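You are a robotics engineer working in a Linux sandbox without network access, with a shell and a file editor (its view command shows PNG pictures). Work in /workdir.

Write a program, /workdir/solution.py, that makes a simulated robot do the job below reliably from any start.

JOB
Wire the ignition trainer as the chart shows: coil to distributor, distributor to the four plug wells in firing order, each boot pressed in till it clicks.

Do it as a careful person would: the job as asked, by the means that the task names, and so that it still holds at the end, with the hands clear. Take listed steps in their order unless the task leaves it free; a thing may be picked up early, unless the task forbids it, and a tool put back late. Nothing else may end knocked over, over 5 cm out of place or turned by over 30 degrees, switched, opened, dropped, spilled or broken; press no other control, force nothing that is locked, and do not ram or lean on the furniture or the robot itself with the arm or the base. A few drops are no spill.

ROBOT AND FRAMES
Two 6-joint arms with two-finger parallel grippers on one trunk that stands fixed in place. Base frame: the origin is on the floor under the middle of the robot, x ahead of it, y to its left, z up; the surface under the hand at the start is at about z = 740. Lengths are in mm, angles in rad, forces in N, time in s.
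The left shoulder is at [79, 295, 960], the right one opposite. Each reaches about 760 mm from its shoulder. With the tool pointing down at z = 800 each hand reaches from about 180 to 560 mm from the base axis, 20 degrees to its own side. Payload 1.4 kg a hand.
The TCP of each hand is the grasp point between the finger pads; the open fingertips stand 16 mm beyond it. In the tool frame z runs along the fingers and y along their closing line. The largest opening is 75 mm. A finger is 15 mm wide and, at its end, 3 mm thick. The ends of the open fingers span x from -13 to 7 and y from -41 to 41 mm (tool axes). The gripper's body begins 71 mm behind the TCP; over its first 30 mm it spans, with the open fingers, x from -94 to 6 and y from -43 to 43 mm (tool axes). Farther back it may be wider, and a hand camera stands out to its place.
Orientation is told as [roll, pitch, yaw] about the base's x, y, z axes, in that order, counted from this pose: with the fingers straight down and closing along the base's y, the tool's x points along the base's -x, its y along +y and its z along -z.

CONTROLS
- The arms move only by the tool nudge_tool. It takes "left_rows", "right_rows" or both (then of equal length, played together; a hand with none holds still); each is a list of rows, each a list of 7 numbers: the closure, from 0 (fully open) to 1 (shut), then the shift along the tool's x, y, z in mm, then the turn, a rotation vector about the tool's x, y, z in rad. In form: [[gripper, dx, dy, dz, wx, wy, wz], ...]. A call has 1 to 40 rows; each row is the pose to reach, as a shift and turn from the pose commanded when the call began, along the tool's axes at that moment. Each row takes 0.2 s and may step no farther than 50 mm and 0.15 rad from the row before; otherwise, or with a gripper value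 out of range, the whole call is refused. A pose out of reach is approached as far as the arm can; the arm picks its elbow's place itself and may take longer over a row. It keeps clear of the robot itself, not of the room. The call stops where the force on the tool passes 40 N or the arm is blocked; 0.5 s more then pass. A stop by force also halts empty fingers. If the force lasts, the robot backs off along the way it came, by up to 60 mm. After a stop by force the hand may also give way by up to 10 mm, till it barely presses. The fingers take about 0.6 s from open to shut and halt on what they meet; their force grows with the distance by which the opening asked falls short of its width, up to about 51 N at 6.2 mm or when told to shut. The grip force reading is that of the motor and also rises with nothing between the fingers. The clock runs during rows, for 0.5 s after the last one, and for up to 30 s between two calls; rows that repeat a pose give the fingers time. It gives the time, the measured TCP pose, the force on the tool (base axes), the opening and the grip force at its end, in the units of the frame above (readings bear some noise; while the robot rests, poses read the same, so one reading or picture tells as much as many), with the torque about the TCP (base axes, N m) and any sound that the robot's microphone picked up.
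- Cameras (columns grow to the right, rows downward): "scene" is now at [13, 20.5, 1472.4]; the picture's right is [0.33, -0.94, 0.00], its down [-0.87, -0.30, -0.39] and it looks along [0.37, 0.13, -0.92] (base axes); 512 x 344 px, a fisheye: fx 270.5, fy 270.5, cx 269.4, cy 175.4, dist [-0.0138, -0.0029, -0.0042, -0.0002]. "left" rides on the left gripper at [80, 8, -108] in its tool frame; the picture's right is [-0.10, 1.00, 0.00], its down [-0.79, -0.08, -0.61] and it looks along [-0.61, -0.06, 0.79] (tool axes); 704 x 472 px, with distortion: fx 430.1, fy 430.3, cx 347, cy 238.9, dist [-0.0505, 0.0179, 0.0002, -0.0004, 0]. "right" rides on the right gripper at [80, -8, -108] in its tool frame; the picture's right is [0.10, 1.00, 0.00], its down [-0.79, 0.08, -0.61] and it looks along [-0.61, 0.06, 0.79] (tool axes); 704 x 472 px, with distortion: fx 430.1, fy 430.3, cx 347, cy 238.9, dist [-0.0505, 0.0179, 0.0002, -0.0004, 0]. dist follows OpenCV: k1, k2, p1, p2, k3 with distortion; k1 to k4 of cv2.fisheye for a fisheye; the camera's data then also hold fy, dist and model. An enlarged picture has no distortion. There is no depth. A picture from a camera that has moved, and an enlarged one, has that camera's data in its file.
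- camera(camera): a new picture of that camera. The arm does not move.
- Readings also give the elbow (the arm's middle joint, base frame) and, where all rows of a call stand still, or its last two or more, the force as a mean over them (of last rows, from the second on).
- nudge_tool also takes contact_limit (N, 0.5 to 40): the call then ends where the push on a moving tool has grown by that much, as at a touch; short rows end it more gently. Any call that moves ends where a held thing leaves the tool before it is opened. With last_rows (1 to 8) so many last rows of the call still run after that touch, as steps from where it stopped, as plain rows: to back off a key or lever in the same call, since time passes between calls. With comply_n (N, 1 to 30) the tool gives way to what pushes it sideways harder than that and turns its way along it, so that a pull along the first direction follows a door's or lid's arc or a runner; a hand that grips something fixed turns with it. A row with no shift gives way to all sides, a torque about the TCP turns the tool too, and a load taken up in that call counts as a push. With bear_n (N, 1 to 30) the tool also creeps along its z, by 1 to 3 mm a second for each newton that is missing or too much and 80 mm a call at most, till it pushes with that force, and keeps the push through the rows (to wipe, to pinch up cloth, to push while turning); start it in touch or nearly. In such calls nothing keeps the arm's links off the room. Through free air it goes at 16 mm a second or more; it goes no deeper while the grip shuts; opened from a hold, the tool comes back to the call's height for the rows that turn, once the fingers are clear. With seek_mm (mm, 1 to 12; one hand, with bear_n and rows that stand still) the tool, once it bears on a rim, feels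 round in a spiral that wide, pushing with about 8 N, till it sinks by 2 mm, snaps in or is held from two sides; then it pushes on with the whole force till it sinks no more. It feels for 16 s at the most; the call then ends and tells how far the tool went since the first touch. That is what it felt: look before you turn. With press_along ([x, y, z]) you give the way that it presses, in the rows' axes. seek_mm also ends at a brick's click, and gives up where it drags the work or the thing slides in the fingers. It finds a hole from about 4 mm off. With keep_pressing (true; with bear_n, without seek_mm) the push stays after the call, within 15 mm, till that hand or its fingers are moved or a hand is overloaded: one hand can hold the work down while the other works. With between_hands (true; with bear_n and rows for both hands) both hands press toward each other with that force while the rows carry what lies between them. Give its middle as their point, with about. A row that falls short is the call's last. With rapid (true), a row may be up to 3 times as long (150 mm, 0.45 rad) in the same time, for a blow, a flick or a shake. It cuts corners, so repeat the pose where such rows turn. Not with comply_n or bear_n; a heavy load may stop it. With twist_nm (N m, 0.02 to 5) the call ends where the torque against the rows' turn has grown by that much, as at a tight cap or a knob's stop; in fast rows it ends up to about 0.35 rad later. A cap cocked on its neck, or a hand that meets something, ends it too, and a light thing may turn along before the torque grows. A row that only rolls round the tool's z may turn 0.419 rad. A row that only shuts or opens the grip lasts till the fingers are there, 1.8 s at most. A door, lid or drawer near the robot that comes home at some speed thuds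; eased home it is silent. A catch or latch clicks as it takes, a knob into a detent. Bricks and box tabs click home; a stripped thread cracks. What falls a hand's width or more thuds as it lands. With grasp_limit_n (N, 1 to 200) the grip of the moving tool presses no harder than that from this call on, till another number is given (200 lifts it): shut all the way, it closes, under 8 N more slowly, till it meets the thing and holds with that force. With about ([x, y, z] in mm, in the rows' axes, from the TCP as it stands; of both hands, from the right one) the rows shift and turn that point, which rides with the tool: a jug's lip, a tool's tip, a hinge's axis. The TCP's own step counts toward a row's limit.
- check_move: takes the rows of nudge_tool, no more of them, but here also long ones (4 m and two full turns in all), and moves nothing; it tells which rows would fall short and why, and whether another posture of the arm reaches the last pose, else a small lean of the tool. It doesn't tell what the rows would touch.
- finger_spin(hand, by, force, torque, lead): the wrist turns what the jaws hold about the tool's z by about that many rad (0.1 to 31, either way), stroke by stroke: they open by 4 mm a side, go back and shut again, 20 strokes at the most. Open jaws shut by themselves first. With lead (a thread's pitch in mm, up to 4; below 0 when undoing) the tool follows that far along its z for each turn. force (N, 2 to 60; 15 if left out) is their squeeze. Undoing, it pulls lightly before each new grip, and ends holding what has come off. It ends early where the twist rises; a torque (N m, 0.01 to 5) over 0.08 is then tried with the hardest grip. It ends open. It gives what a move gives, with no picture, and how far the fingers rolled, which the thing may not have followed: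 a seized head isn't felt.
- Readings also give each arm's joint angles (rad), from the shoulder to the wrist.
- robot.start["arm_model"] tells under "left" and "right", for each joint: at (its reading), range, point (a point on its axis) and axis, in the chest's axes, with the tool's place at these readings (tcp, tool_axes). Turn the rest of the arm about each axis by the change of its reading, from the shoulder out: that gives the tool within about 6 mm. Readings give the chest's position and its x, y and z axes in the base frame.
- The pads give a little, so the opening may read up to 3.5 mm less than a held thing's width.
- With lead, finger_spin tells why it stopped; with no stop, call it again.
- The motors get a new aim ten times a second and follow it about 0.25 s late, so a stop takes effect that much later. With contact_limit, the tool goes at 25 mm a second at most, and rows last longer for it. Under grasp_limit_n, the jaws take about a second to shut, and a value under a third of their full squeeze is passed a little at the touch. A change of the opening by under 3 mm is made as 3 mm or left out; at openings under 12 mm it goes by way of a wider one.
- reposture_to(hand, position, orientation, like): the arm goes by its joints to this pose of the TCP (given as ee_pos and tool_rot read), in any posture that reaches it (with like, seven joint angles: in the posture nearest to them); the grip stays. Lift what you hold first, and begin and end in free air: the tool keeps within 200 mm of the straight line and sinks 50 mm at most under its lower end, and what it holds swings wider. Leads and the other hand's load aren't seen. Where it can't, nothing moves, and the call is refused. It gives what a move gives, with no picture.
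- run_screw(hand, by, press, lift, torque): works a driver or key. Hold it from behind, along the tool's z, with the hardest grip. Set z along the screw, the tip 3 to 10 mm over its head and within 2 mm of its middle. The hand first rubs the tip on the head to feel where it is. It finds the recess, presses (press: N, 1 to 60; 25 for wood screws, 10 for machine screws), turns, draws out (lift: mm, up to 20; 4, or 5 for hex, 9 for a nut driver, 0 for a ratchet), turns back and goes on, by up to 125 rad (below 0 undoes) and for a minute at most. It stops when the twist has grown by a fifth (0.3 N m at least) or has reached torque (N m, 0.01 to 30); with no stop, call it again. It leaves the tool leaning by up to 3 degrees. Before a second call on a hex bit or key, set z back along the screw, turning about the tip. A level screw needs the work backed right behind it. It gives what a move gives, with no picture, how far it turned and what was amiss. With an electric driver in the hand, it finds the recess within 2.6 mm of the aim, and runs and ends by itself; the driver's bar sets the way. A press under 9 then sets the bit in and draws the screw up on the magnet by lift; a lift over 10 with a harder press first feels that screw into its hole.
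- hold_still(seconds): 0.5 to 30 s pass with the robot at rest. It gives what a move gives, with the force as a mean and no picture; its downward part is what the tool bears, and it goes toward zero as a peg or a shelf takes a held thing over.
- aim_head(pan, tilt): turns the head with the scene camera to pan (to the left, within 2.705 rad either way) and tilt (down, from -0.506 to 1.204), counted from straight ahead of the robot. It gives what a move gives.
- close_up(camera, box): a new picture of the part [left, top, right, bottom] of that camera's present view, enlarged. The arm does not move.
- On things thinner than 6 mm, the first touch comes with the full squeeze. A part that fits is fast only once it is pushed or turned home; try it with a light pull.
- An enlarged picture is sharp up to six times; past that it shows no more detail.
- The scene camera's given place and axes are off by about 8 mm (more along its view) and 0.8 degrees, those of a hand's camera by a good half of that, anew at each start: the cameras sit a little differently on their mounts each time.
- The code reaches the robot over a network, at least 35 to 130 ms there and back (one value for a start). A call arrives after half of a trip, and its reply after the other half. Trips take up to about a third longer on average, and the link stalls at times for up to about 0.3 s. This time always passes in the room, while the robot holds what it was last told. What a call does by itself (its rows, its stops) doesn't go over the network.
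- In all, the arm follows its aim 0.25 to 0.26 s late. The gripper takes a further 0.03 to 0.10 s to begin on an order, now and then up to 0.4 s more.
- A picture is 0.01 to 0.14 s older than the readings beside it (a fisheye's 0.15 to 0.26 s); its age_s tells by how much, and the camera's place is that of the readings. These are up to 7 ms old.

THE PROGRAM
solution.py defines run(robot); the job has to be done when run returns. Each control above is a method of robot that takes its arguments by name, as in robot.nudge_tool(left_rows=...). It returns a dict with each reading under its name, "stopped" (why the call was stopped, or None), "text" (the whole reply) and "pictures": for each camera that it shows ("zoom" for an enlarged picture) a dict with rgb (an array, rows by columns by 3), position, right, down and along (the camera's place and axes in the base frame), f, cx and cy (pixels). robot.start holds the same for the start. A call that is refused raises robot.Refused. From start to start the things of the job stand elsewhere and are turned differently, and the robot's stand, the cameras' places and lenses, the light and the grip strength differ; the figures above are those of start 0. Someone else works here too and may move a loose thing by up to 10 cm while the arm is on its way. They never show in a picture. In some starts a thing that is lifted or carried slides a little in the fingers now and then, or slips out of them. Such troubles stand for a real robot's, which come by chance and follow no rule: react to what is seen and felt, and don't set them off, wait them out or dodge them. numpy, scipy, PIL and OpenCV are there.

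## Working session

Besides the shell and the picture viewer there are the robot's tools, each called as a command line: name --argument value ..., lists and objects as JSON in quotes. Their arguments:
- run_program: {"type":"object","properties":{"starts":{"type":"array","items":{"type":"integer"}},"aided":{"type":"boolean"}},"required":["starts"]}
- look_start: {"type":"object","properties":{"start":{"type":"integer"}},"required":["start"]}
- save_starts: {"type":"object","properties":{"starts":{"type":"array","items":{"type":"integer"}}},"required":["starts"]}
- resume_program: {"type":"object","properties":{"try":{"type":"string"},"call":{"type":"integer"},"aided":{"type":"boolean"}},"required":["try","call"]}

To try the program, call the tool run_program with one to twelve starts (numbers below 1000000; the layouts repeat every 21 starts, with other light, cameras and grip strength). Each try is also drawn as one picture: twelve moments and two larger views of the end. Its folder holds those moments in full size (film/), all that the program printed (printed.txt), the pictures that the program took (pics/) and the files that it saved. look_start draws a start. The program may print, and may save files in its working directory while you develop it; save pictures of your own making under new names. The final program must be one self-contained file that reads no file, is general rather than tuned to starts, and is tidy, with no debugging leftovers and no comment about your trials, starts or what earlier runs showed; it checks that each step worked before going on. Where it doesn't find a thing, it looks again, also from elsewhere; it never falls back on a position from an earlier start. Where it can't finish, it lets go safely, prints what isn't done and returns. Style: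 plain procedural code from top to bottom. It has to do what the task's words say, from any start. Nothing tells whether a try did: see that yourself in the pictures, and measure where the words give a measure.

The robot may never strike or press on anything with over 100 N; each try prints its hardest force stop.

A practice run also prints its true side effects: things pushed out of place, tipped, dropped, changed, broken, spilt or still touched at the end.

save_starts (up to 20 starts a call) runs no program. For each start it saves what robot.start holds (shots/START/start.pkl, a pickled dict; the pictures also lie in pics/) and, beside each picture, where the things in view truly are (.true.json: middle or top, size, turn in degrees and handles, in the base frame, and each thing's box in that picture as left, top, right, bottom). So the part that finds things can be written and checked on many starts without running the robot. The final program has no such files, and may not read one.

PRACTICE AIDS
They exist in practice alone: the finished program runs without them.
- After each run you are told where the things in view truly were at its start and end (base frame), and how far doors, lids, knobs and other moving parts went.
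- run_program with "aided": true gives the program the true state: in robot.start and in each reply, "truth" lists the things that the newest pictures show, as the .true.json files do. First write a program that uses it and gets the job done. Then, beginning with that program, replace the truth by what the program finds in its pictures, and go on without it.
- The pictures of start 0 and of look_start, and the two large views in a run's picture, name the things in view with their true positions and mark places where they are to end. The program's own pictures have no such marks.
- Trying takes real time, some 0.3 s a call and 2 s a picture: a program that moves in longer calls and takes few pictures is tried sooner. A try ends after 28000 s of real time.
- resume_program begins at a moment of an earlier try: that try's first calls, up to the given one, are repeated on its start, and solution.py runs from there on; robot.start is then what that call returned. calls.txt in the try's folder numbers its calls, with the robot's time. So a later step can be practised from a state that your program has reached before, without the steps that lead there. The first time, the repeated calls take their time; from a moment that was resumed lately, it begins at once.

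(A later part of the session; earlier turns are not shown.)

```bash
cd /workdir && cat parts/30_trainer.py parts/35_boots.py parts/50_setup.py parts/55_look.py
```

```text
# ---------------------------------------------------------------- the trainer

# Solids are upright blocks with round corners: middle (x, y), half sizes, corner radius and top.
TRAINER_SOLIDS = np.array(
    [(0, -153, 72, 306, 0, 746), (0, -258, 34, 160, 10, 790), (0, 0, 0, 0, 48, 819), (0, 104, 0, 0, 26, 826)]
    + [(x, y, 0, 0, 16 if "well" in name else 10, z) for name, (x, y, z) in SOCKETS.items()], float)
RING = np.linspace(0, 2 * np.pi, 12, endpoint=False)


def gap_to(solids, points):
    beside = size(np.maximum(np.abs(points[..., None, :2] - solids[:, :2]) - solids[:, 2:4], 0)) - solids[:, 4]
    return np.maximum(beside, points[..., None, 2] - solids[:, 5]).min(-1)


def to_world(site, points):
    return np.asarray(points, float) @ site.axes.T + site.origin


def to_trainer(site, points):
    return (points - site.origin) @ site.axes


def trainer_outline(site, eye, solids=TRAINER_SOLIDS):
    """The trainer's edges that can be seen from the eye, in the world."""
    eye, parts = to_trainer(site, eye), []
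    blocks = ((PLATE, TABLE, DARK, (50, 30, 14, 14)),  # the plate, its name tag and the cover's flange
              ((-69.2, -54.9, -353.1, -162.9, 746), 746, -DARK, (12, 12, 5, 5)),
              ((-50.2, 50.2, -434.9, -80.7, 753), 746, -DARK, (20, 0, 8, 8)))
    for (near, far, right, left, top), foot, tone, counts in blocks:
        sides = (((near, right), (near, left), -X), ((far, right), (far, left), X),
                 ((near, right), (far, right), -Y), ((near, left), (far, left), Y))
        for (a, b, outward), count in zip(sides, counts):
            z = foot if (eye[:2] - a) @ outward[:2] > 0 else top
            parts.append(line((*a, z), (*b, z), outward, tone, count))
    parts += [arc(np.array([-61, y, 749.3]), 5.3, -DARK, RING[::2]) for y in (143.2, -449.2)]
    for name, mouth in SOCKETS.items():
        bore, rim, wall = {"well": (5.9, 13.5, 15.6), "coil": (4.3, 8.1, 10.3)}.get(name[:4], (4.3, 7.3, 9.4))
        mouth = np.array(mouth, float)
        sight = unit(eye - mouth)
        parts.append(flanks(eye, mouth - 2 * UP, mouth - 10 * UP, wall, ANY, 4))
        if sight[2] > 0.08:
            parts.append(arc(mouth, bore, DARK, RING))
        if sight[2] < 0.4:
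            angles = np.arctan2(sight[1], sight[0]) + np.r_[-1.2:-0.5:5j, 0.5:1.2:5j]
            rims = arc(mouth, rim, ANY, angles + np.pi * (sight[2] > 0))
            if "well" not in name:
                rims = np.concatenate([rims, arc(mouth - 1.2 * UP, wall, ANY, angles[::2])])
            rims[:, 2] = UP
            parts.append(rims)
    skirt = arc(790.1 * UP, 47.7, RED, np.arctan2(eye[1], eye[0]) + np.linspace(-1.2, 1.2, 14))
    skirt[:, 2] = -UP
    edges = np.concatenate(parts + [skirt, flanks(eye, 792 * UP, 814 * UP, 47.7, RED, 6),
                                    flanks(eye, 104 * Y + 755 * UP, 104 * Y + 805 * UP, 26.7, DARK, 6)])
    sights = edges[:, :1] + unit(eye - edges[:, :1]) * np.geomspace(3, 160, 20)[:, None]
    edges = edges[(gap_to(solids, sights) > -1.5).all(1)]
    edges[:, :3] = edges[:, :3] @ site.axes.T
    edges[:, 0] += site.origin
    return edges


def spot_trainer(cam):
    """The trainer's rough place and yaw: a dark plate with a red cap, on a light table."""
    tones = cam["tones"]
    light, red = tones.mean(2), np.clip(-tones @ RED, 0, 0.4).astype(np.float32)
    near, far, right, left, top = PLATE
    ys = np.linspace(right + 15, left - 15, 16)
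    plate = ([(near + 7, y, top) for y in ys if not -330 < y < -180]
             + [(near + 25, y, top) for y in (60, 100, 140, -70)] + [(x, right + 8, top) for x in (-40, 0, 40)])
    around = ([(near - 10, y, TABLE) for y in ys] + [(-30, y, 790) for y in np.linspace(-100, -420, 8)]
              + [(x, y, TABLE) for x in (-50, -20) for y in (left + 12, right - 12)])
    cap = [(x, y, 822) for x in (-35, -10, 10, 35) for y in (-12, 12)] + [(0, y, 824) for y in (-38, 38, 86, 122)]
    grid = np.stack(np.meshgrid(np.arange(330, 680, 5.0), np.arange(-150, 450, 5.0), [0]), -1).reshape(-1, 1, 3)
    found = []
    for yaw in np.linspace(-0.3, 0.3, 21):
        dark, bright, capped = (sample(image, project(cam, grid + points @ about(UP, yaw).T)).mean(1)
                                for image, points in ((light, plate), (light, around), (red, cap)))
        merit = bright - dark + 2 * capped
        found.append((merit.max(), *grid[merit.argmax(), 0, :2], yaw))
    return np.array(max(found)[1:])


def site_at(values):
    return SimpleNamespace(origin=np.r_[values[:2], 0], yaw=values[2], axes=about(UP, values[2]))


def fit_trainer(cams, rough):
    """The trainer's place and yaw with the scene camera's error, and the support for them."""
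    first = site_at(rough)
    edges = trainer_outline(first, cams[0]["position"])

    def views_of(values):
        moved, shifted = site_at(values), edges.copy()
        shifted[:, 0] = to_world(moved, to_trainer(first, edges[:, 0]))
        return [(nudged_camera(cam, values[3:]), shifted) for cam in cams]

    prior = np.r_[rough, np.zeros(6)]
    start = search(views_of, prior, np.diag([12, 12, 0.025, 3, 3, 8, 0.005, 0.005, 0.005]) ** 2)[0]
    values, _, fit = adjust(views_of, prior, np.diag([50, 50, 0.1, 5, 5, 8, 0.008, 0.008, 0.008]) ** 2, start)
    return values, fit


# ---------------------------------------------------------------- boots in pictures

def ramp(values, low, high):
    return np.clip((values - low) / (high - low), 0, 1).astype(np.float32)


def tinted(cam, cast=0.0):
    """The picture with maps of its light, and of how much each pixel looks like cord, brass or rubber."""
    r, g, b = np.moveaxis(cam["tones"] - cast, -1, 0)
    red, blue = ramp(r - g, 0.55, 0.85), ramp(b - r, 0.4, 0.7)
    brass = ramp(g - b, 0.1, 0.25) * ramp(r - b, 0.25, 0.45) * (1 - red)
    light = np.max([r, g, b], 0).astype(np.float32)
    level = np.percentile(light, 65)
    return dict(cam, red=red, blue=blue, brass=brass, light=light,
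                rubber=ramp(level - light, 0.3, 0.55) * (1 - red) * (1 - blue))


def new_boot(kind, colour, tip, axis):
    """A boot; its axis runs from its back, where the cord enters, to its tip."""
    return SimpleNamespace(kind=kind, colour=colour, tip=tip, axis=axis, back=tip - BOOTS[kind][2] * axis)


def boot_merit(cams, boots):
    """How much the pictures look like each of many boots, from 0 to 1."""
    def look(name, alongs, asides=(0,)):
        along, aside = np.array(list(itertools.product(alongs, asides)), float).T[:, :, None]
        places = boots.back[:, None] + along * boots.axis[:, None] + aside * side[:, None]
        return sample(cam[name], project(cam, places))

    nose, radius, length = BOOTS[boots.kind]
    body, snout = np.linspace(3, length - nose - 3, 4), length - nose + np.array([0.3, 0.7]) * nose
    merit = 1.0
    for cam in cams:
        side = unit(np.cross(boots.axis, boots.back - cam["position"]))
        cord = np.sort(look(boots.colour, (-9, -13, -18, -23), (-1.5, 1.5)), 1)[:, 3:].mean(1)
        dark = np.c_[look("rubber", body, (-7, 0, 7)), look("rubber", (-3.5,), (-2, 2))].mean(1)
        front = look("brass" if boots.kind == "short" else "rubber", snout, (2 - radius, radius - 2)).mean(1)
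        level = np.median(look("light", body, (-4, 4)), 1)[:, None]
        around = np.c_[look("light", body, (-11, 11)), look("light", snout, (-radius - 3, radius + 3)),
                       look("light", (length + 3,), (-2, 2)), look("light", (-5,), (-8, 8))]
        around = ramp(around - level, 0.1, 0.5).mean(1)
        merit = merit * (0.05 + 0.95 * cord) * dark ** 2 * (0.1 + 0.9 * front) * (0.2 + 0.8 * around)
    return merit ** (1 / len(cams))


def boot_outline(boot, eye, shown=99.0):
    """A boot's edges as seen from the eye, as far back as it is shown behind its nose."""
    def face(back, r, tone, angles, outward):
        centre = tip - back * axis
        edges = arc(centre, r, tone, np.array(angles), side, toward * np.sign((centre - eye) @ outward))
        edges[:, 2] = outward
        return edges

    nose, radius, length = BOOTS[boot.kind]
    tip, axis, tone = boot.tip, boot.axis, BRASS if boot.kind == "short" else DARK
    toward = across(eye - tip, axis)
    side, corners = np.cross(axis, toward), np.r_[0.3:1.0:3j, np.pi - 1.0:np.pi - 0.3:3j]
    parts = [flanks(eye, tip - 3.5 * axis, tip - (nose - 1.5) * axis, radius, tone, 6),
             flanks(eye, tip - (nose + 1) * axis, tip - min(length - 3, nose + shown) * axis, 8.95, DARK, 8),
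             face(0, radius - 1.7, tone, np.r_[0.8:2.34:4j], axis), face(nose, 8.9, DARK, corners, axis)]
    if boot.kind == "short":
        shoulder = tip - nose * axis
        root = radius if (eye - shoulder) @ axis > 0 else 8.9
        parts.append(arc(shoulder, root, DARK, np.arccos(np.linspace(-2.5, 2.5, 4) / root), side, toward))
        parts[-1][:, 2] = axis
    if shown > length:
        parts += [face(length, 7.5, DARK, corners[[1, 4]], -axis),
                  flanks(eye, tip - (length + 8) * axis, tip - (length + 13) * axis, 4, ANY, 2)]
    return np.concatenate(parts)


def moved_boot(boot, values):
    """The boot, or as many as there are values, after a shift of its middle and a small turn about it."""
    half, axis = BOOTS[boot.kind][2] / 2, unit(boot.axis + np.cross(values[..., 3:], boot.axis))
    return new_boot(boot.kind, boot.colour, boot.tip + values[..., :3] + half * (axis - boot.axis), axis)


def fit_boot(cams, boot, spread):
    """Fit a boot to pictures, given the spread of its shift and turn. Its merit tells how well that went."""
    def views_of(values):
        return [(cam, boot_outline(moved_boot(boot, values), cam["position"])) for cam in cams]

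    dice, best = np.random.default_rng(0), np.zeros((30, 6))
    for scale in (1.0, 0.5, 0.3, 0.15):
        draws = np.vstack([best, *(best + scale * dice.standard_normal((60, 30, 6)))])
        merit = boot_merit(cams, moved_boot(boot, draws * spread)) - 0.004 * np.sum(draws ** 2, 1)
        best = draws[np.argsort(-merit)[:30]]
    reach = np.clip(1.6 * cams[0]["f"] / ((boot.tip - cams[0]["position"]) @ cams[0]["along"]), 2, 6)
    values, _, fit = adjust(views_of, np.zeros(6), np.diag(spread) ** 2, best[0] * spread, (reach, reach, 2, 2), 0.8)
    boot = moved_boot(boot, values)
    boot.merit = np.sqrt(max(merit.max(), 0) * fit)
    return boot


def fit_held(cams, boot, narrowed, spread):
    """Fit a held boot, which the fingers have narrowed by about that share, to pictures in the tool's frame.

    spread is that of its shift along itself, across the fingers and out of them, of its pitch and
    its lean, and of the narrowing."""
    def moved(values):
        return moved_boot(boot, np.r_[values[:3] @ axes, values[3:5] @ axes[1:]])

    def views_of(values):
        edges = boot_outline(moved(values), cams[0]["position"], 9)
        edges[:, 0, 1] -= (edges[:, 0, 1] - moved(values).tip[1]) * (narrowed + values[5])
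        return [(cam, edges) for cam in cams]

    axes, cov, fits = np.array([boot.axis, Y, np.cross(boot.axis, Y)]), np.diag(spread) ** 2, []
    for pitch in (-spread[3], 0.0, spread[3]):
        start = search(views_of, np.r_[0, 0, 0, pitch, 0, 0], cov * np.diag([1, 1, 1, 0.1, 1, 1]), 3000)[0]
        values = adjust(views_of, np.zeros(6), cov, start, (6, 4, 3, 2), 0.7)[0]
        fits.append((np.mean([support(views_of(values), within) for within in (0.5, 1.0, 1.5)]), values))
    merit, values = max(fits, key=lambda fit: fit[0] - 0.01 * np.sum((fit[1] / spread) ** 2))
    boot = moved(values)
    boot.merit, boot.narrowed = merit, narrowed + values[5]
    return boot


# ---------------------------------------------------------------- getting to know the place

def find_trainer(job):
    for pan, tilt in ((0, 1.1), (0.2, 1.0), (-0.2, 1.15)):
        job.reply = job.robot.aim_head(pan=pan, tilt=tilt)
        send(job, {"left": np.array([job.arms["left"].aim])})
        rough = spot_trainer(scene_picture(job))
        cams = [scene_picture(job, to_world(site_at(rough), (0, y, 800))) for y in (30, -160, -350)]
        values, fit = fit_trainer(cams, rough)
        log("trainer", values, fit, keep=cams)
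        if fit > 0.4:
            job.site, job.scene_error = site_at(values), values[3:]
            return
    raise Trouble("the trainer was not found")


# Views for each arm's calibration: the point looked at (trainer's frame), the tool's azimuth
# and tilt, and the distance.
CALIBRATION_VIEWS = {
    "left": (((0, -30, 800), -0.3, 0.3, 340), ((0, 20, 820), 0.5, 0.7, 260), ((0, 20, 820), -1.2, 0.5, 250),
             ((0, -40, 820), -0.5, 0.85, 230), ((-20, 60, 790), 1.3, 0.15, 270)),
    "right": (((0, -300, 790), 0.2, 0.3, 340), ((0, -370, 790), -0.5, 0.6, 250), ((0, -330, 790), 1.3, 0.4, 260),
              ((0, -60, 810), 0.8, 0.8, 250), ((-20, -380, 780), -1.3, 0.15, 270)),
}


def calibrate(job, hand):
    """Tie the arm's readings to the world by looking at the trainer from several postures."""
    arm, good, mounted = job.arms[hand], 0, False
    for point, azimuth, tilt, distance in CALIBRATION_VIEWS[hand]:
        R = tool_axes(azimuth + job.site.yaw, tilt)
        places = (to_world(job.site, point) - R @ mount(hand, arm.errors)[0]
                  - np.arange(distance, distance + 200, 20)[:, None] * (R @ unit([-0.38, 0, 0.92])))
        q, room = reach(job, hand, places, R[None])
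        usable = (room > 0.08) & (np.minimum(*room_around(job, hand, q)) > 45)
        if not usable.any():
            log("no view", hand, point)
            continue
        travel(job, hand, places[usable.argmax()], R)
        picture = hand_picture(job, hand)
        if not mounted:
            errors, cov, fit = find_mount(hand, picture, opening_of(job, hand), arm.errors, arm.cov)
            mounted = fit > 0.75
            log("mount", hand, errors[13:16], fit)
            if not mounted:
                continue
            arm.errors, arm.cov = errors, cov
            picture = hand_picture(job, hand)
        cam, errors, cov, fit = learn_from(hand, [picture], lambda eye: trainer_outline(job.site, eye),
                                           arm.errors, arm.cov)
        log("view", hand, fit, cam["position"] - hand_camera(hand, picture, arm.errors)["position"], keep=cam)
        if fit > 0.45:
            arm.errors, arm.cov, good = errors, cov, good + 1
    if good < 2:
        raise Trouble(f"the {hand} arm could not be calibrated")


def new_job(robot):
    return SimpleNamespace(robot=robot, reply=robot.start, arms={hand: new_arm(robot.start, hand) for hand in SIDE},
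                           site=None, scene=None, scene_error=np.zeros(6), seated=set(), clicked=False, tried=[], moved=set(),
                           in_hand=None, sound=False)


# ---------------------------------------------------------------- finding the leads

FLAT_FROM, FLAT_SIZE = np.array([110.0, 400, TABLE + BOOT_RADIUS]), (392, 1100)  # far left corner; rows, columns


def flat_view(site, cams):
    """Pictures of the scene camera joined into one that looks straight down, a pixel to the mm."""
    eye, (rows, columns) = cams[0]["position"], FLAT_SIZE
    down, right, f = (FLAT_FROM - to_trainer(site, eye)) * (1, 1, -1)
    view = placed({"f": f, "cx": right, "cy": down}, eye, -site.axes.T[[1, 0, 2]])
    points = at_height(view, np.stack(np.meshgrid(np.arange(columns), np.arange(rows)), -1), FLAT_FROM[2])
    rgb, best = np.zeros((rows, columns, 3), np.float32), np.zeros((rows, columns))
    for cam in cams:
        pixels = project(cam, points)
        inside = np.minimum(pixels, np.subtract(cam["rgb"].shape[1::-1], 1) - pixels).min(-1)
        rgb = np.where((inside > best)[..., None], sample(cam["rgb"].astype(np.float32), pixels), rgb)
        best = np.maximum(best, inside)
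    table = np.median(rgb[200:][best[200:] > 0], 0)
    rgb[best == 0] = table
    cast = np.log(table + 20)
    return tinted(prepared(dict(view, rgb=rgb.astype(np.uint8))), cast - cast.mean())


def resting_places(site, cam, pixels):
    """Where things seen at these pixels are, if they lie on the table or on the trainer."""
    heights = np.arange(860, TABLE + BOOT_RADIUS - 1, -3.0)
    places = at_height(cam, pixels[:, None], heights[:, None])
    lands = gap_to(TRAINER_SOLIDS, to_trainer(site, places - BOOT_RADIUS * UP)) < 0
    lands[:, -1] = True
    return places[np.arange(len(pixels)), lands.argmax(1)]


def cord_ends(cam, colour, reach, step):
    """Pixels of dark rubber that have the cord's colour within reach (px)."""
    near = cv2.dilate(cam[colour], np.ones((2 * reach + 1,) * 2, np.uint8))
    return step * np.argwhere(((near > 0.6) & (cam["rubber"] > 0.6))[::step, ::step])[:, ::-1].astype(float)


def loose_boots(site, view):
    """The boots that lie about, the surest first."""
    found, ways = [], np.array([heading(angle) for angle in np.linspace(0, 2 * np.pi, 60, endpoint=False)])
    for kind, colour in (("short", "blue"), ("short", "red"), ("long", "red")):
        pixels = cord_ends(view, colour, 8, 2)
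        backs = np.repeat(resting_places(site, view, pixels), len(ways), 0)
        axes = np.tile(ways, (len(pixels), 1))
        likely = np.flatnonzero([sample(view[colour], project(view, (back - 10 * ways)[:, None]))[:, 0] > 0.5
                                 for back in backs[::len(ways)]])
        for chunk in np.array_split(likely, 1 + len(likely) // 20000) if len(likely) else ():
            tips = backs[chunk] + BOOTS[kind][2] * axes[chunk]
            merit = boot_merit([view], new_boot(kind, colour, tips, axes[chunk]))
            found += [(m, new_boot(kind, colour, *pose)) for m, *pose in zip(merit, tips, axes[chunk]) if m > 0.25]
    boots, taken = [], np.zeros((1, 1, 3))
    for _, boot in sorted(found, key=lambda entry: -entry[0]):
        if np.mean(size(np.linspace(boot.back, boot.tip, 6) - taken).min(0) < 12) < 0.5:
            boots.append(fit_boot([view], boot, np.array([2, 2, 0.1, 0.01, 0.01, 0.07])))
            taken = np.vstack([taken, np.linspace(boots[-1].back, boots[-1].tip, 12)[:, None]])
    return boots


def cord_lengths(view, boots):
    """The shortest ways (mm) from each boot to each other, along cords and under other boots."""
    cord = np.maximum(view["red"], view["blue"])[::2, ::2] > 0.5
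    way = ndimage.binary_dilation(cord, iterations=2) | (ndimage.binary_dilation(cord, iterations=14)
                                                         & (view["rubber"][::2, ::2] > 0.5))
    index, a = np.arange(cord.size).reshape(cord.shape), np.argwhere(way[2:-2, 2:-2]) + 2
    steps = np.array([(0, 1), (1, 0), (1, 1), (1, -1), (1, 2), (1, -2), (2, 1), (2, -1)])
    a, b = tuple(np.tile(a, (len(steps), 1)).T), tuple((a + steps[:, None]).reshape(-1, 2).T)
    costs = 2 * np.hypot(*np.subtract(a, b)) * np.where(cord[a] & cord[b], 1, 1.2)
    graph = coo_matrix((costs, (index[a], index[b])), (cord.size,) * 2)
    pixels = project(view, [boot.back - 10 * boot.axis for boot in boots]) / 2
    nodes = index[tuple(np.clip(np.round(pixels[:, ::-1]).astype(int), 0, np.subtract(cord.shape, 1)).T)]
    return dijkstra(graph, directed=False, indices=nodes)[:, nodes] / 1.025 + 11


def ends_of(lead):
    """The colour of a lead, and the kinds of its two boots."""
    return ("blue", "short", "short") if lead == "coil lead" else ("red", "short", "long")


def sort_out(view, boots, leads):
    """Give each boot its odds of belonging to each of the leads, by the lengths of the cords between.

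    A boot is alone if its cord touches no other lead."""
    lengths, choices = cord_lengths(view, boots), []
    for lead in leads:
        colour, *kinds = ends_of(lead)
        first, second = ([k for k, boot in enumerate(boots) if (boot.colour, boot.kind) == (colour, kind)]
                         for kind in kinds)
        options = [(boots[a].merit * boots[b].merit / (1 + ((lengths[a, b] - LEADS[lead][0]) / 14) ** 4), a, b)
                   for a in first for b in second if a != b]
        options += [(0.01 * boots[a].merit, a) for a in first + second]
        choices.append(sorted(options, reverse=True)[:9] + [(0.003,)])
    odds, total = np.zeros((len(boots), len(leads))), 0
    for choice in itertools.product(*choices):
        used = [k for option in choice for k in option[1:]]
        if len(set(used)) == len(used):
            weight = np.prod([option[0] for option in choice])
            total += weight
            for column, option in enumerate(choice):
                odds[list(option[1:]), column] += weight
    for boot, row, ways in zip(boots, odds / total, lengths):
        boot.odds, boot.alone = dict(zip(leads, row)), np.isfinite(ways).sum() == 2


def survey(job, leads):
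    """A flat view of the table with the hands out of the way, and the loose boots in it."""
    for hand in SIDE:
        park(job, hand)
    scene_picture(job)
    view = flat_view(job.site, [scene_picture(job, to_world(job.site, (-130, y, 745)), 62)
                                for y in (230, -10, -250, -500)])
    seated = project(view, [mouth_of(job, socket) + up * UP for socket in job.seated for up in (10, 30, 50)] or [-UP])
    boots = [boot for boot in loose_boots(job.site, view)
             if boot.merit > 0.3 and size(seated - project(view, boot.back)).min() > 22]
    if boots:
        sort_out(view, boots, leads)
    log("survey", [f"{b.kind[0]}{b.merit:.1f}:{max(b.odds,key=b.odds.get)[-1]}{max(b.odds.values()):.1f}" for b in boots], keep=view)
    return view, boots
```

```bash
cd /workdir && cat parts/40_motion.py parts/60_take.py
```

```text
# ---------------------------------------------------------------- moving the arms

JOINT_STIFFNESS = np.array([80.0, 80, 80, 10, 10, 10])  # N m per rad
JOINT_PLAY = np.array([6, 11, 9, 10, 8, 6]) / 1000  # lead (rad) at which a joint overcomes its friction
STAND = np.array([(0, 0, 165, 400, 0, 900), (-20, 0, 0, 0, 90, 1500)], float)  # the robot's deck and mast


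class Trouble(Exception):
    """A step has not worked."""


def new_arm(reply, hand):
    """What is known of an arm. Its slack is, for each joint, the droop and the play under its aim."""
    q = solve(hand, *read_pose(reply, hand))[0]
    return SimpleNamespace(aim=q, closure=0.0, held=None, socket=None,
                           errors=np.zeros(19), cov=np.diag(ARM_SPREAD ** 2),
                           slack=np.c_[np.zeros(6), JOINT_PLAY],
                           slack_cov=np.tile(np.diag([0.005, 0.002]) ** 2, (6, 1, 1)))


def readings(job, hand):
    return solve(hand, *read_pose(job.reply, hand))[0]


def posture(job, hand):
    """The true joint angles."""
    q = readings(job, hand)
    return q + misreading(hand, q, job.arms[hand].errors)


def tool_pose(job, hand):
    return true_tool(hand, readings(job, hand), job.arms[hand].errors)


def opening_of(job, hand):
    return job.reply[hand + "_gripper_width"]


def reach(job, hand, p, R):
    """The true joint angles for tool poses in the world, and their room (rad) to the limits."""
    errors = job.arms[hand].errors
    return solve(hand, p - errors[10:13], R, errors[:6])


def send(job, aims, **options):
    """Play rows of joint aims, as many for each hand. Tells whether they all ran."""
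    for first in range(0, len(next(iter(aims.values()))), 40):
        rows = {}
        for hand, all_aims in aims.items():
            arm = job.arms[hand]
            chunk = np.clip(all_aims[first:first + 40], JOINT_LOW + 0.01, JOINT_HIGH - 0.01)
            p0, R0 = chain(hand, arm.aim)[:2]
            rows[hand + "_rows"] = [[arm.closure, *((p - p0) @ R0).tolist(), *turn_of(R0.T @ R).tolist()]
                                    for p, R in zip(*chain(hand, chunk)[:2])]
            arm.aim = chunk[-1]
        job.reply = job.robot.nudge_tool(**rows, **options)
        job.clicked |= "snap" in job.reply["text"]
        cut_short = job.reply["stopped"] or "short by" in job.reply["text"]
        for hand in aims if cut_short else ():
            rest_here(job, hand)
        for hand, arm in job.arms.items():
            if arm.held and opening_of(job, hand) < 5:
                arm.held = None
                raise Trouble(f"a boot has slipped out of the {hand} hand")
        if cut_short:
            return False
    return True


def rest_here(job, hand):
    """After a stop, make the pose that the arm has reached its aim."""
    job.arms[hand].aim = readings(job, hand)
    try:
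        job.reply = job.robot.reposture_to(hand=hand, position=job.reply[hand + "_ee_pos"],
                                           orientation=job.reply[hand + "_tool_rot"],
                                           like=job.reply[hand + "_joint angles"])
    except job.robot.Refused as refusal:
        print(f"The {hand} arm stays as it is: {refusal}")


def learn_slack(arm, before, aims, after):
    """Follow each joint's droop and play from where it came to rest under the aims."""
    for j in range(6):
        (droop, play), q, last = arm.slack[j], before[j], None
        for aim in aims[:, j]:
            if abs(aim - droop - q) > play - 1e-5:
                last = aim, np.sign(aim - droop - q)
                q = aim - droop - play * last[1]
        arm.slack_cov[j] += np.diag([0.0005 ** 2 + (0.002 * size(after - before)) ** 2, 0.0002 ** 2])
        if last is not None:
            H = np.array([1, last[1]])
            gain = arm.slack_cov[j] @ H / (H @ arm.slack_cov[j] @ H + 0.004 ** 2)
            arm.slack[j] += gain * np.clip(q - after[j], -0.012, 0.012)
            arm.slack_cov[j] -= np.outer(gain, H @ arm.slack_cov[j])
    arm.slack[:, 1] = np.clip(arm.slack[:, 1], 0.3 * JOINT_PLAY, 2.2 * JOINT_PLAY)


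def rows_between(hand, a, b, pace):
    p, R = chain(hand, np.linspace(a, b, 5))[:2]
    swing = max(size(turn_of(R[k].T @ R[k + 1])) for k in range(4))
    return 4 * max(size(np.diff(p, axis=0)).max() / pace, swing / min(0.09, pace / 250))


def follow(job, paths, pace=30, free=True, ease=1, rest=2):
    """Take the hands through postures, each joint's aim leading by its slack. Tells if they got through.

    pace is in mm a row, and it is reached and left over ease rows."""
    lengths = {}
    for hand, path in paths.items():
        path = np.vstack([posture(job, hand), path])
        steps = [rows_between(hand, a, b, pace) + 1e-6 for a, b in itertools.pairwise(path)]
        lengths[hand] = path, np.r_[0, np.cumsum(steps)]
    count = int(np.ceil(max(along[-1] for _, along in lengths.values())))
    shares = np.r_[0, np.cumsum(np.convolve(np.ones(count), np.hanning(ease + 2)[1:-1]))]
    aims, before = {}, {hand: readings(job, hand) for hand in paths}
    for hand, (path, along) in lengths.items():
        arm, at = job.arms[hand], along[-1] * shares / shares[-1]
        rows = np.stack([np.interp(at, along, joint) for joint in path.T], 1)
        rows = np.array([q - misreading(hand, q - misreading(hand, q, arm.errors), arm.errors) for q in rows])
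        lead = arm.slack[:, 1] * np.clip(np.diff(rows, axis=0) / np.diff(shares / shares[-1])[:, None] / 0.0012, -1, 1)
        lead = np.vstack([lead] + [lead[-1]] * rest + [0 * lead[-1]])
        aims[hand] = np.vstack([rows[1:]] + [rows[-1]] * (rest + 1)) + arm.slack[:, 0] + lead
    done = send(job, aims)
    if done and free:
        for hand in paths:
            learn_slack(job.arms[hand], before[hand], aims[hand], readings(job, hand))
    return done


def straight(job, hand, p, R, start=None):
    """Postures along a straight line to a tool pose, and their least room."""
    p0, R0 = start or tool_pose(job, hand)
    swing = turn_of(R @ R0.T)
    share = np.linspace(0, 1, 2 + int(size(p - p0) / 15 + size(swing) / 0.1))[1:]
    q, room = reach(job, hand, p0 + share[:, None] * (p - p0), about(unit(swing), share * size(swing)) @ R0)
    return q, room.min()


def glide(job, hand, p, R, pace=20, free=True):
    path, room = straight(job, hand, p, R)
    return room > 0 and follow(job, {hand: path}, pace, free)


def settle(job, hand, p, R, within=0.8, tries=4):
    """Bring the tool closely to a pose nearby."""
    for _ in range(tries):
        now, axes = tool_pose(job, hand)
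        if size(now - p) < within and size(turn_of(axes.T @ R)) < within / 80:
            break
        glide(job, hand, p, R, 10)
    return size(tool_pose(job, hand)[0] - p)


def set_fingers(job, hand, opening):
    arm = job.arms[hand]
    arm.closure = float(np.clip(1 - opening / 75, 0, 1))
    send(job, {hand: np.array([arm.aim] * 4)})


# ---------------------------------------------------------------- keeping clear

def hand_balls(hand, opening):
    """Balls (x, y, z, radius) that fill the hand, in the tool's frame; the fingers' come first."""
    ridge = [(6.5 - t / 2, t / 2, z, t / 2) for z, t in ((14.5, 3), (4, 5), (-8, 7), (-24, 13), (-40, 19), (-54, 25))]
    slant = [(x + 2, 2, z - 1, 2) for x, _, z in FINGER_SLANT[[0, 2, 3, 4, 5]]] + [(-50, 5, -56, 5)]
    fingers = [(x, s * (y + opening / 2), z, r) for x, y, z, r in ridge + slant for s in (1, -1)]
    body = [(x, y, -86, 20) for x in (-76, -44, -12) for y in (-25, 25)]
    y = 8 * SIDE[hand]
    return np.array(fingers + body + [(-44, 0, -128, 38), (45, y, -110, 10), (84, y, -113, 18)])


def arm_balls(job, hand, q, opening=None):
    """Places and radii of balls that fill the hand, a boot in it and the forearm, at postures q."""
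    arm = job.arms[hand]
    balls = hand_balls(hand, opening_of(job, hand) if opening is None else opening)
    if arm.held:
        balls = np.vstack([balls, [(*arm.held.tip - back * arm.held.axis, r) for back, r in ((5, 5), (22, 9))]])
    p, R, joints, _ = chain(hand, q)
    share = np.linspace(0, 1, 5)[:, None]
    forearm = joints[..., 2:3, :] + share * (joints[..., 3:4, :] - joints[..., 2:3, :])
    places = np.concatenate([p[..., None, :] + balls[:, :3] @ np.swapaxes(R, -1, -2), forearm, joints[..., 4:5, :]], -2)
    return places + arm.errors[10:13], np.r_[balls[:, 3], [38] * 6]


def solids_of(job, wide=False):
    """The trainer with the boots that are in it, and the chart behind it; wide adds the cords' arches."""
    solids = [TRAINER_SOLIDS, [(300, -150, 200, 700, 0, 1015)]]
    for name in job.seated:
        x, y, z = SOCKETS[name]
        solids.append([(x, y, 0, 0, BOOT_RADIUS, z + (50 if "well" in name else 36))])
        if wide:
            solids.append([(0, y, 20, 70, 30, 985)])
    return np.vstack(solids)


def room_around(job, hand, q, opening=None, wide=False):
    """How far (mm) the arm stays from the table, and from all else, at postures q."""
    places, radii = arm_balls(job, hand, q, opening)
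    others, other_radii = arm_balls(job, OTHER[hand], posture(job, OTHER[hand]))
    big = other_radii > 4
    gaps = [gap_to(STAND, places), (size(places[..., None, :] - others[big]) - other_radii[big]).min(-1) - 12]
    if job.site:
        gaps.append(gap_to(solids_of(job, wide), to_trainer(job.site, places)))
    return (places[..., 2] - radii).min(-1) - TABLE, (np.min(gaps, 0) - radii).min(-1)


def travel(job, hand, p, R, pace=36):
    """Take the hand to a pose by a way that keeps clear, over and around what is between."""
    start, (goal, room) = posture(job, hand), reach(job, hand, p, R)
    if room < 0:
        raise Trouble(f"a pose is out of the {hand} arm's reach")
    s, stops = SIDE[hand], [start, goal]
    places = [(at + UP * up - X * back, axes) for at, axes in (tool_pose(job, hand), (p, R))
              for up, back in ((50, 0), (110, 0), (170, 0), (30, 70), (100, 90), (170, 90))]
    places += [(np.array([300, s * y, 980]), tool_axes(0, 0.3)) for y in (150, 300, 450)]
    stops += [q for q, room in (reach(job, hand, *place) for place in places) if room > 0.02]
    costs, share = np.zeros((len(stops), len(stops))), np.linspace(0, 1, 12)[:, None]
    for a, b in itertools.combinations(range(len(stops)), 2):
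        way = stops[a] + share * (stops[b] - stops[a])
        length = 0.25 + size(stops[b] - stops[a])
        table, hard = room_around(job, hand, way)
        soft = np.minimum(room_around(job, hand, way, wide=True)[1], table - 20)
        costs[a, b] = length * (1 + np.mean(np.clip(25 - soft, 0, 60)) / 6 + np.mean(np.clip(20 - hard, 0, 60)) / 2)
        costs[a, b] += 3 * np.clip(6 - min(table[1:].min(), hard[1:].min()), 0, 60)
    before = dijkstra(costs, directed=False, indices=0, return_predecessors=True)[1]
    way = [1]
    while before[way[0]] > 0:
        way.insert(0, before[way[0]])
    if not follow(job, {hand: [stops[k] for k in way]}, pace, ease=12 if job.arms[hand].held else 1):
        raise Trouble(f"the {hand} arm was stopped on its way")


def park(job, hand):
    """Take the hand out to its side, where it hides nothing from the scene camera."""
    place = np.array([170, SIDE[hand] * 580, 990])
    if size(tool_pose(job, hand)[0] - place) > 30:
        travel(job, hand, place, tool_axes(SIDE[hand] * 1.0, 0.15))


# ---------------------------------------------------------------- taking pictures

def scene_picture(job, point=None, half=45):
    """The scene camera's picture, whole or enlarged around a point, with the camera's error taken off."""
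    if point is None:
        job.scene = picture = job.robot.camera(camera="scene")["pictures"]["scene"]
    else:
        pixel = project(nudged_camera(job.scene, job.scene_error), point)
        picture = enlarged(job, "scene", job.scene, pixel, (half, half))
    return nudged_camera(prepared(picture), job.scene_error)


def enlarged(job, camera, whole, pixel, half):
    height, width = whole["rgb"].shape[:2]
    middle = np.clip(pixel, half, np.subtract((width, height), half))
    box = [int(round(v)) for v in (*(middle - half), *(middle + half))]
    return job.robot.close_up(camera=camera, box=box)["pictures"]["zoom"]


def hand_picture(job, hand, around=None):
    """A hand camera's picture, whole or enlarged around a point in the tool's frame."""
    arm = job.arms[hand]
    if around is None:
        arm.view = picture = job.robot.camera(camera=hand)["pictures"][hand]
    else:
        picture = enlarged(job, hand, arm.view, project(placed(arm.view, *mount(hand, arm.errors)), around), (105, 70))
    picture = prepared(picture)
    picture["joints"] = joints_at_picture(hand, picture)
    in_tool = placed(picture, *mount(hand, arm.errors))
    picture["hidden"] = blotted(in_tool, finger_bodies(opening_of(job, hand)), 7)
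    return picture


# ---------------------------------------------------------------- taking a boot

GRIP_SLANT = 1.05  # between the fingers and the boot, whose tip then is in the hand camera's view
GRIP_BACK = {"short": 30.0, "long": 39.0}  # from the tip to where the fingers hold it
GRIP_DEPTH = 5.0  # of the boot's axis beyond the TCP
STAND_OFF = 65.0


def grip_pose(boot, approach, slant):
    """The tool's pose on a boot, for one or many directions (square to the boot) from which it comes.

    With a slant below zero the hand is turned round, its camera on the side of the cord."""
    z = np.cos(slant) * boot.axis + abs(np.sin(slant)) * approach
    x = np.sin(slant) * boot.axis - np.sign(slant) * np.cos(slant) * approach
    return boot.tip - GRIP_BACK[boot.kind] * boot.axis - GRIP_DEPTH * z, np.stack([x, np.cross(z, x), z], -1)


def plan_grip(job, hand, boot, liked, slants=(GRIP_SLANT, GRIP_SLANT - 0.1, GRIP_SLANT + 0.1)):
    """The cost, approach and slant of the best way to take a boot, near the approach that is liked."""
    swings, plans = np.linspace(-np.pi, np.pi, 36, endpoint=False), []
    approaches = about(boot.axis, swings) @ across(liked, boot.axis)
    for slant in slants:
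        p, R = grip_pose(boot, approaches, slant)
        q, room = reach(job, hand, p - np.array([0, 0.5, 1])[:, None, None] * STAND_OFF * R[..., 2], R[None])
        table, other = room_around(job, hand, q, 31)
        room, table, other = room.min(0), table.min(0), other.min(0)
        costs = (np.abs(swings) + 2 * abs(slant - slants[0]) + 8 * np.clip(0.15 - room, 0, 1)
                 + 0.4 * np.clip(-2 - table, 0, 99) + 0.05 * np.clip(10 - other, 0, 99))
        costs[(room < 0.03) | (table < -8) | (other < -5)] = np.inf
        plans.append((costs.min(), approaches[costs.argmin()], slant))
    return min(plans, key=lambda plan: plan[0])


def boot_picture(job, hand):
    return tinted(hand_camera(hand, hand_picture(job, hand), job.arms[hand].errors))


def close_on(job, hand, boot, approach, slant):
    """Go in from the stand-off and shut the fingers on the boot."""
    p, R = grip_pose(boot, across(approach, boot.axis), slant)
    settle(job, hand, p - 26 * R[:, 2], R, 1.5, 2)
    glide(job, hand, p, R, 8, free=False)
    at, axes = tool_pose(job, hand)
    log("at grip", (at - p) @ R, turn_of(R.T @ axes))
    set_fingers(job, hand, 0)
    log("opening", opening_of(job, hand), job.reply[hand + "_finger_force"])
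    if not 6 < opening_of(job, hand) < 19:
        set_fingers(job, hand, 36)
        glide(job, hand, p - STAND_OFF * R[:, 2], R)
        raise Trouble(f"the {hand} hand has missed a boot")
    tip, axis = (boot.tip - at) @ axes, boot.axis @ axes
    job.arms[hand].held = new_boot(boot.kind, boot.colour, tip * (1, 0, 1), unit(axis * (1, 0, 1)))


def measure_held(job, hand, afresh):
    """Measure how the boot lies in the hand. Gives the pictures, with the boot blotted out."""
    arm = job.arms[hand]
    pictures = [hand_picture(job, hand, around) for around in [None] * afresh + [arm.held.tip]]
    cams = [placed(picture, *mount(hand, arm.errors)) for picture in pictures]
    spread = np.array([6, 1.5, 7, 0.15, 0.05, 0.08] if afresh else [1.5, 0.7, 1.5, 0.05, 0.03, 0.02])
    held = fit_held(cams, arm.held, np.clip(1 - opening_of(job, hand) / 16, 0, 1), spread)
    log("held", hand, held.merit, held.tip, np.degrees(np.arctan2(held.axis[0], held.axis[2])), held.axis[1], held.narrowed, opening_of(job, hand), keep=(cams[0], held) if afresh else None)
    if held.merit < 0.4:
        raise Trouble(f"the boot is not seen in the {hand} hand")
    arm.held = held
    nose, radius, length = BOOTS[held.kind]
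    parts = [np.vstack([arc(held.tip - back * held.axis, r, ANY, RING, Y, np.cross(held.axis, Y))[:, 0] for back in ends])
             for r, ends in ((radius, (0, nose)), (BOOT_RADIUS, (nose, length)))]
    return [dict(picture, hidden=picture["hidden"] | blotted(cam, parts, 7)) for picture, cam in zip(pictures, cams)]


def well_held(job, hand):
    """Measure the held boot, and tell whether it lies in the fingers so that it can be plugged in."""
    try:
        measure_held(job, hand, afresh=True)
    except Trouble:
        return False
    held = job.arms[hand].held
    grip = held.tip[0] / held.axis[0]
    depth, behind = held.tip[2] - grip * held.axis[2], grip - GRIP_BACK[held.kind]
    log("grip", hand, depth, behind)
    return -12 < depth < 19 and -8 < behind < 15 and 0.8 < np.arccos(held.axis[2]) < 1.3


def take_lying(job, hand, boot, approach, slant):
    p, R = grip_pose(boot, approach, slant)
    set_fingers(job, hand, 31)
    travel(job, hand, p - STAND_OFF * R[:, 2], R)
    cam = boot_picture(job, hand)
    seen = fit_boot([cam], boot, np.array([6, 6, 4, 0.07, 0.07, 0.08]))
    log("lying", hand, seen.merit, seen.tip - boot.tip, seen.axis, boot.axis, keep=(cam, seen))
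    if seen.merit < 0.4:
        raise Trouble("a boot is no longer where it was")
    close_on(job, hand, seen, approach, slant)
    at, axes = tool_pose(job, hand)
    glide(job, hand, at + 50 * UP, axes)


# ---------------------------------------------------------------- holding a lead up

HOIST_PITCH = 0.45  # by which the held boot points down
# How the free boot hangs then. For a cord's length: how far its back is beside and below the held
# boot's back, and how it leans.
HANGING = np.array([(240, 190, 127, 0.5), (280, 187, 186, 0.3), (370, 175, 286, 0.12), (490, 155, 419, 0.03),
                    (590, 140, 520, 0.0)])


def held_boot(job, hand):
    """The boot that a hand holds, in the world."""
    (p, R), held = tool_pose(job, hand), job.arms[hand].held
    return new_boot(held.kind, held.colour, p + R @ held.tip, R @ held.axis)


def holding_axes(held, axis, approach):
    """The tool's axes at which the held boot has this axis, the fingers coming along approach."""
    inward = across(UP, held.axis)
    return (np.stack(np.broadcast_arrays(axis, approach, np.cross(axis, approach)), -1)
            @ np.array([held.axis, inward, np.cross(held.axis, inward)]))


def hoist(job, hand, length, place, pace=24):
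    """Hold the lead so that the back of its free boot hangs at the place. Gives that boot's axis."""
    held, s, plans = job.arms[hand].held, SIDE[hand], []
    aside, below, lean = (np.interp(length, HANGING[:, 0], column) for column in HANGING.T[1:])
    for bearing in np.arange(0.3, 2.0, 0.2):
        outward, swings = heading(s * bearing), np.arange(0, 2.5, 0.15)
        axis = np.cos(HOIST_PITCH) * outward - np.sin(HOIST_PITCH) * UP
        R = holding_axes(held, axis, about(axis, -s * swings) @ across(-UP, axis))
        p = place + aside * outward + below * UP - R @ held.back
        q, room = reach(job, hand, p, R)
        costs = (abs(bearing - 1.4) + 0.3 * swings + 6 * np.clip(0.25 - room, 0, 9)
                 + 0.03 * np.clip(40 - np.minimum(*room_around(job, hand, q)), 0, 999))
        plans.append((costs.min(), p[costs.argmin()], R[costs.argmin()], outward))
    _, p, R, outward = min(plans, key=lambda plan: plan[0])
    log("hoist", _, p, outward, R[:, 2])
    travel(job, hand, p, R, pace)
    return -np.sin(lean) * outward - np.cos(lean) * UP


def spot_boot(cam, expected, spread):
    """The boot in a hand picture that is most like the expected one, within about spread (mm) of it."""
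    depth, dice = (expected.back - cam["position"]) @ cam["along"], np.random.default_rng(0)
    pixels = cord_ends(cam, expected.colour, int(9 * cam["f"] / depth), 3)
    pixels = pixels[size(pixels - project(cam, expected.back)) < 1.2 * spread * cam["f"] / depth]
    if not len(pixels):
        return None
    sights = ray(cam, pixels[dice.integers(len(pixels), size=30000)])
    ranges = size(expected.back - cam["position"]) + spread * dice.uniform(-1, 1, (len(sights), 1))
    axes = unit(expected.axis + 0.25 * dice.standard_normal(sights.shape))
    tips = cam["position"] + ranges * sights + BOOTS[expected.kind][2] * axes
    best = boot_merit([cam], new_boot(expected.kind, expected.colour, tips, axes)).argmax()
    sideways = across(axes[best], sights[best])
    axis = unit(sideways + sights[best] * (expected.axis @ sights[best]) / size(np.cross(expected.axis, sights[best])))
    boot = fit_boot([cam], new_boot(expected.kind, expected.colour, tips[best], axis), np.r_[[8.0] * 3, [0.1] * 3])
    log("spot", boot.merit, boot.back - expected.back, boot.axis, keep=(cam, boot))
    return boot if boot.merit > 0.45 else None


def look_at(job, hand, point, azimuth, distance):
    """Bring the hand to where its camera sees the point from the side, from near this azimuth."""
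    options = [(abs(swing) + abs(tilt - 0.95), tool_axes(azimuth + swing, tilt))
               for swing in np.arange(-0.6, 0.61, 0.15) for tilt in (0.5, 0.75, 0.95)]
    costs, R = (np.array(part) for part in zip(*options))
    p = point - R @ (mount(hand, job.arms[hand].errors)[0] + distance * unit([-0.45, 0, 0.89]))
    q, room = reach(job, hand, p, R)
    costs += 10 * np.clip(0.12 - room, 0, 9) + 0.05 * np.clip(30 - np.minimum(*room_around(job, hand, q)), 0, 999)
    travel(job, hand, p[costs.argmin()], R[costs.argmin()])


def take_hanging(job, hand, boot):
    """Take a boot that hangs in the air, coming along the table's edge with nothing dark behind it."""
    cost, approach, slant = plan_grip(job, hand, boot, heading(-1.6 * SIDE[hand]))
    if not np.isfinite(cost):
        raise Trouble("a hanging boot is out of reach")
    p, R = grip_pose(boot, approach, slant)
    travel(job, hand, p - STAND_OFF * R[:, 2], R)
    sightings = []
    for _ in range(12):
        seen = spot_boot(boot_picture(job, hand), boot, 45)
        if not seen:
            raise Trouble("a hanging boot was lost from view")
        sightings.append(seen)
        tips = np.array([each.tip for each in sightings[-3:]])
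        swing = size(tips - tips.mean(0)).max()
        log("hanging", swing, job.reply["time"])
        if swing < 2.5 and len(sightings) == 3:
            break
        if swing >= 2.5:
            sightings = []
        job.reply = job.robot.hold_still(seconds=0.5 if sightings else min(1 + swing, 12))
    else:
        raise Trouble("a hanging boot does not come to rest")
    boot = new_boot(boot.kind, boot.colour, tips.mean(0), unit(sum(each.axis for each in sightings)))
    log("final", boot.back, boot.axis)
    close_on(job, hand, boot, approach, slant)


def let_go(job, hand, distance=45):
    job.arms[hand].held = None
    set_fingers(job, hand, 28)
    p, R = tool_pose(job, hand)
    glide(job, hand, p - distance * R[:, 2], R)


def lay_down(job, hand, length, owner):
    """Lay the held lead along the trainer's front, so that the owner's hand can take the held boot."""
    held, s, lane, plans = job.arms[hand].held, SIDE[owner], job.site.origin[0] - 125, []
    for y, bearing in itertools.product(np.arange(length / 2 + 30, -200, -40), np.arange(1.57, 4.8, 0.3)):
        axis = heading(s * bearing)
        tip = np.array([lane, s * y, TABLE + BOOT_RADIUS + 5]) + BOOTS[held.kind][2] * axis
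        R = holding_axes(held, axis, -UP)
        q, room = reach(job, hand, tip - R @ held.tip, R)
        room = min(room, reach(job, owner, *grip_pose(new_boot(held.kind, held.colour, tip, axis), -UP, GRIP_SLANT))[1])
        cost = bearing - y / 200 + 30 * max(0.15 - room, 0) + 0.2 * max(10 - room_around(job, hand, q)[1], 0)
        plans.append((cost, tip - R @ held.tip, R, s * max(y - 0.9 * length, -330)))
    _, p, R, free_y = min(plans, key=lambda plan: plan[0])
    log("lay", _, p, R[:, 2], free_y)
    hoist(job, hand, length, np.array([lane, free_y, 840]))
    if not glide(job, hand, p + 25 * UP, R, 16):
        travel(job, hand, p + 25 * UP, R, 16)
    glide(job, hand, p, R, 10, free=False)
    let_go(job, hand, STAND_OFF)
```

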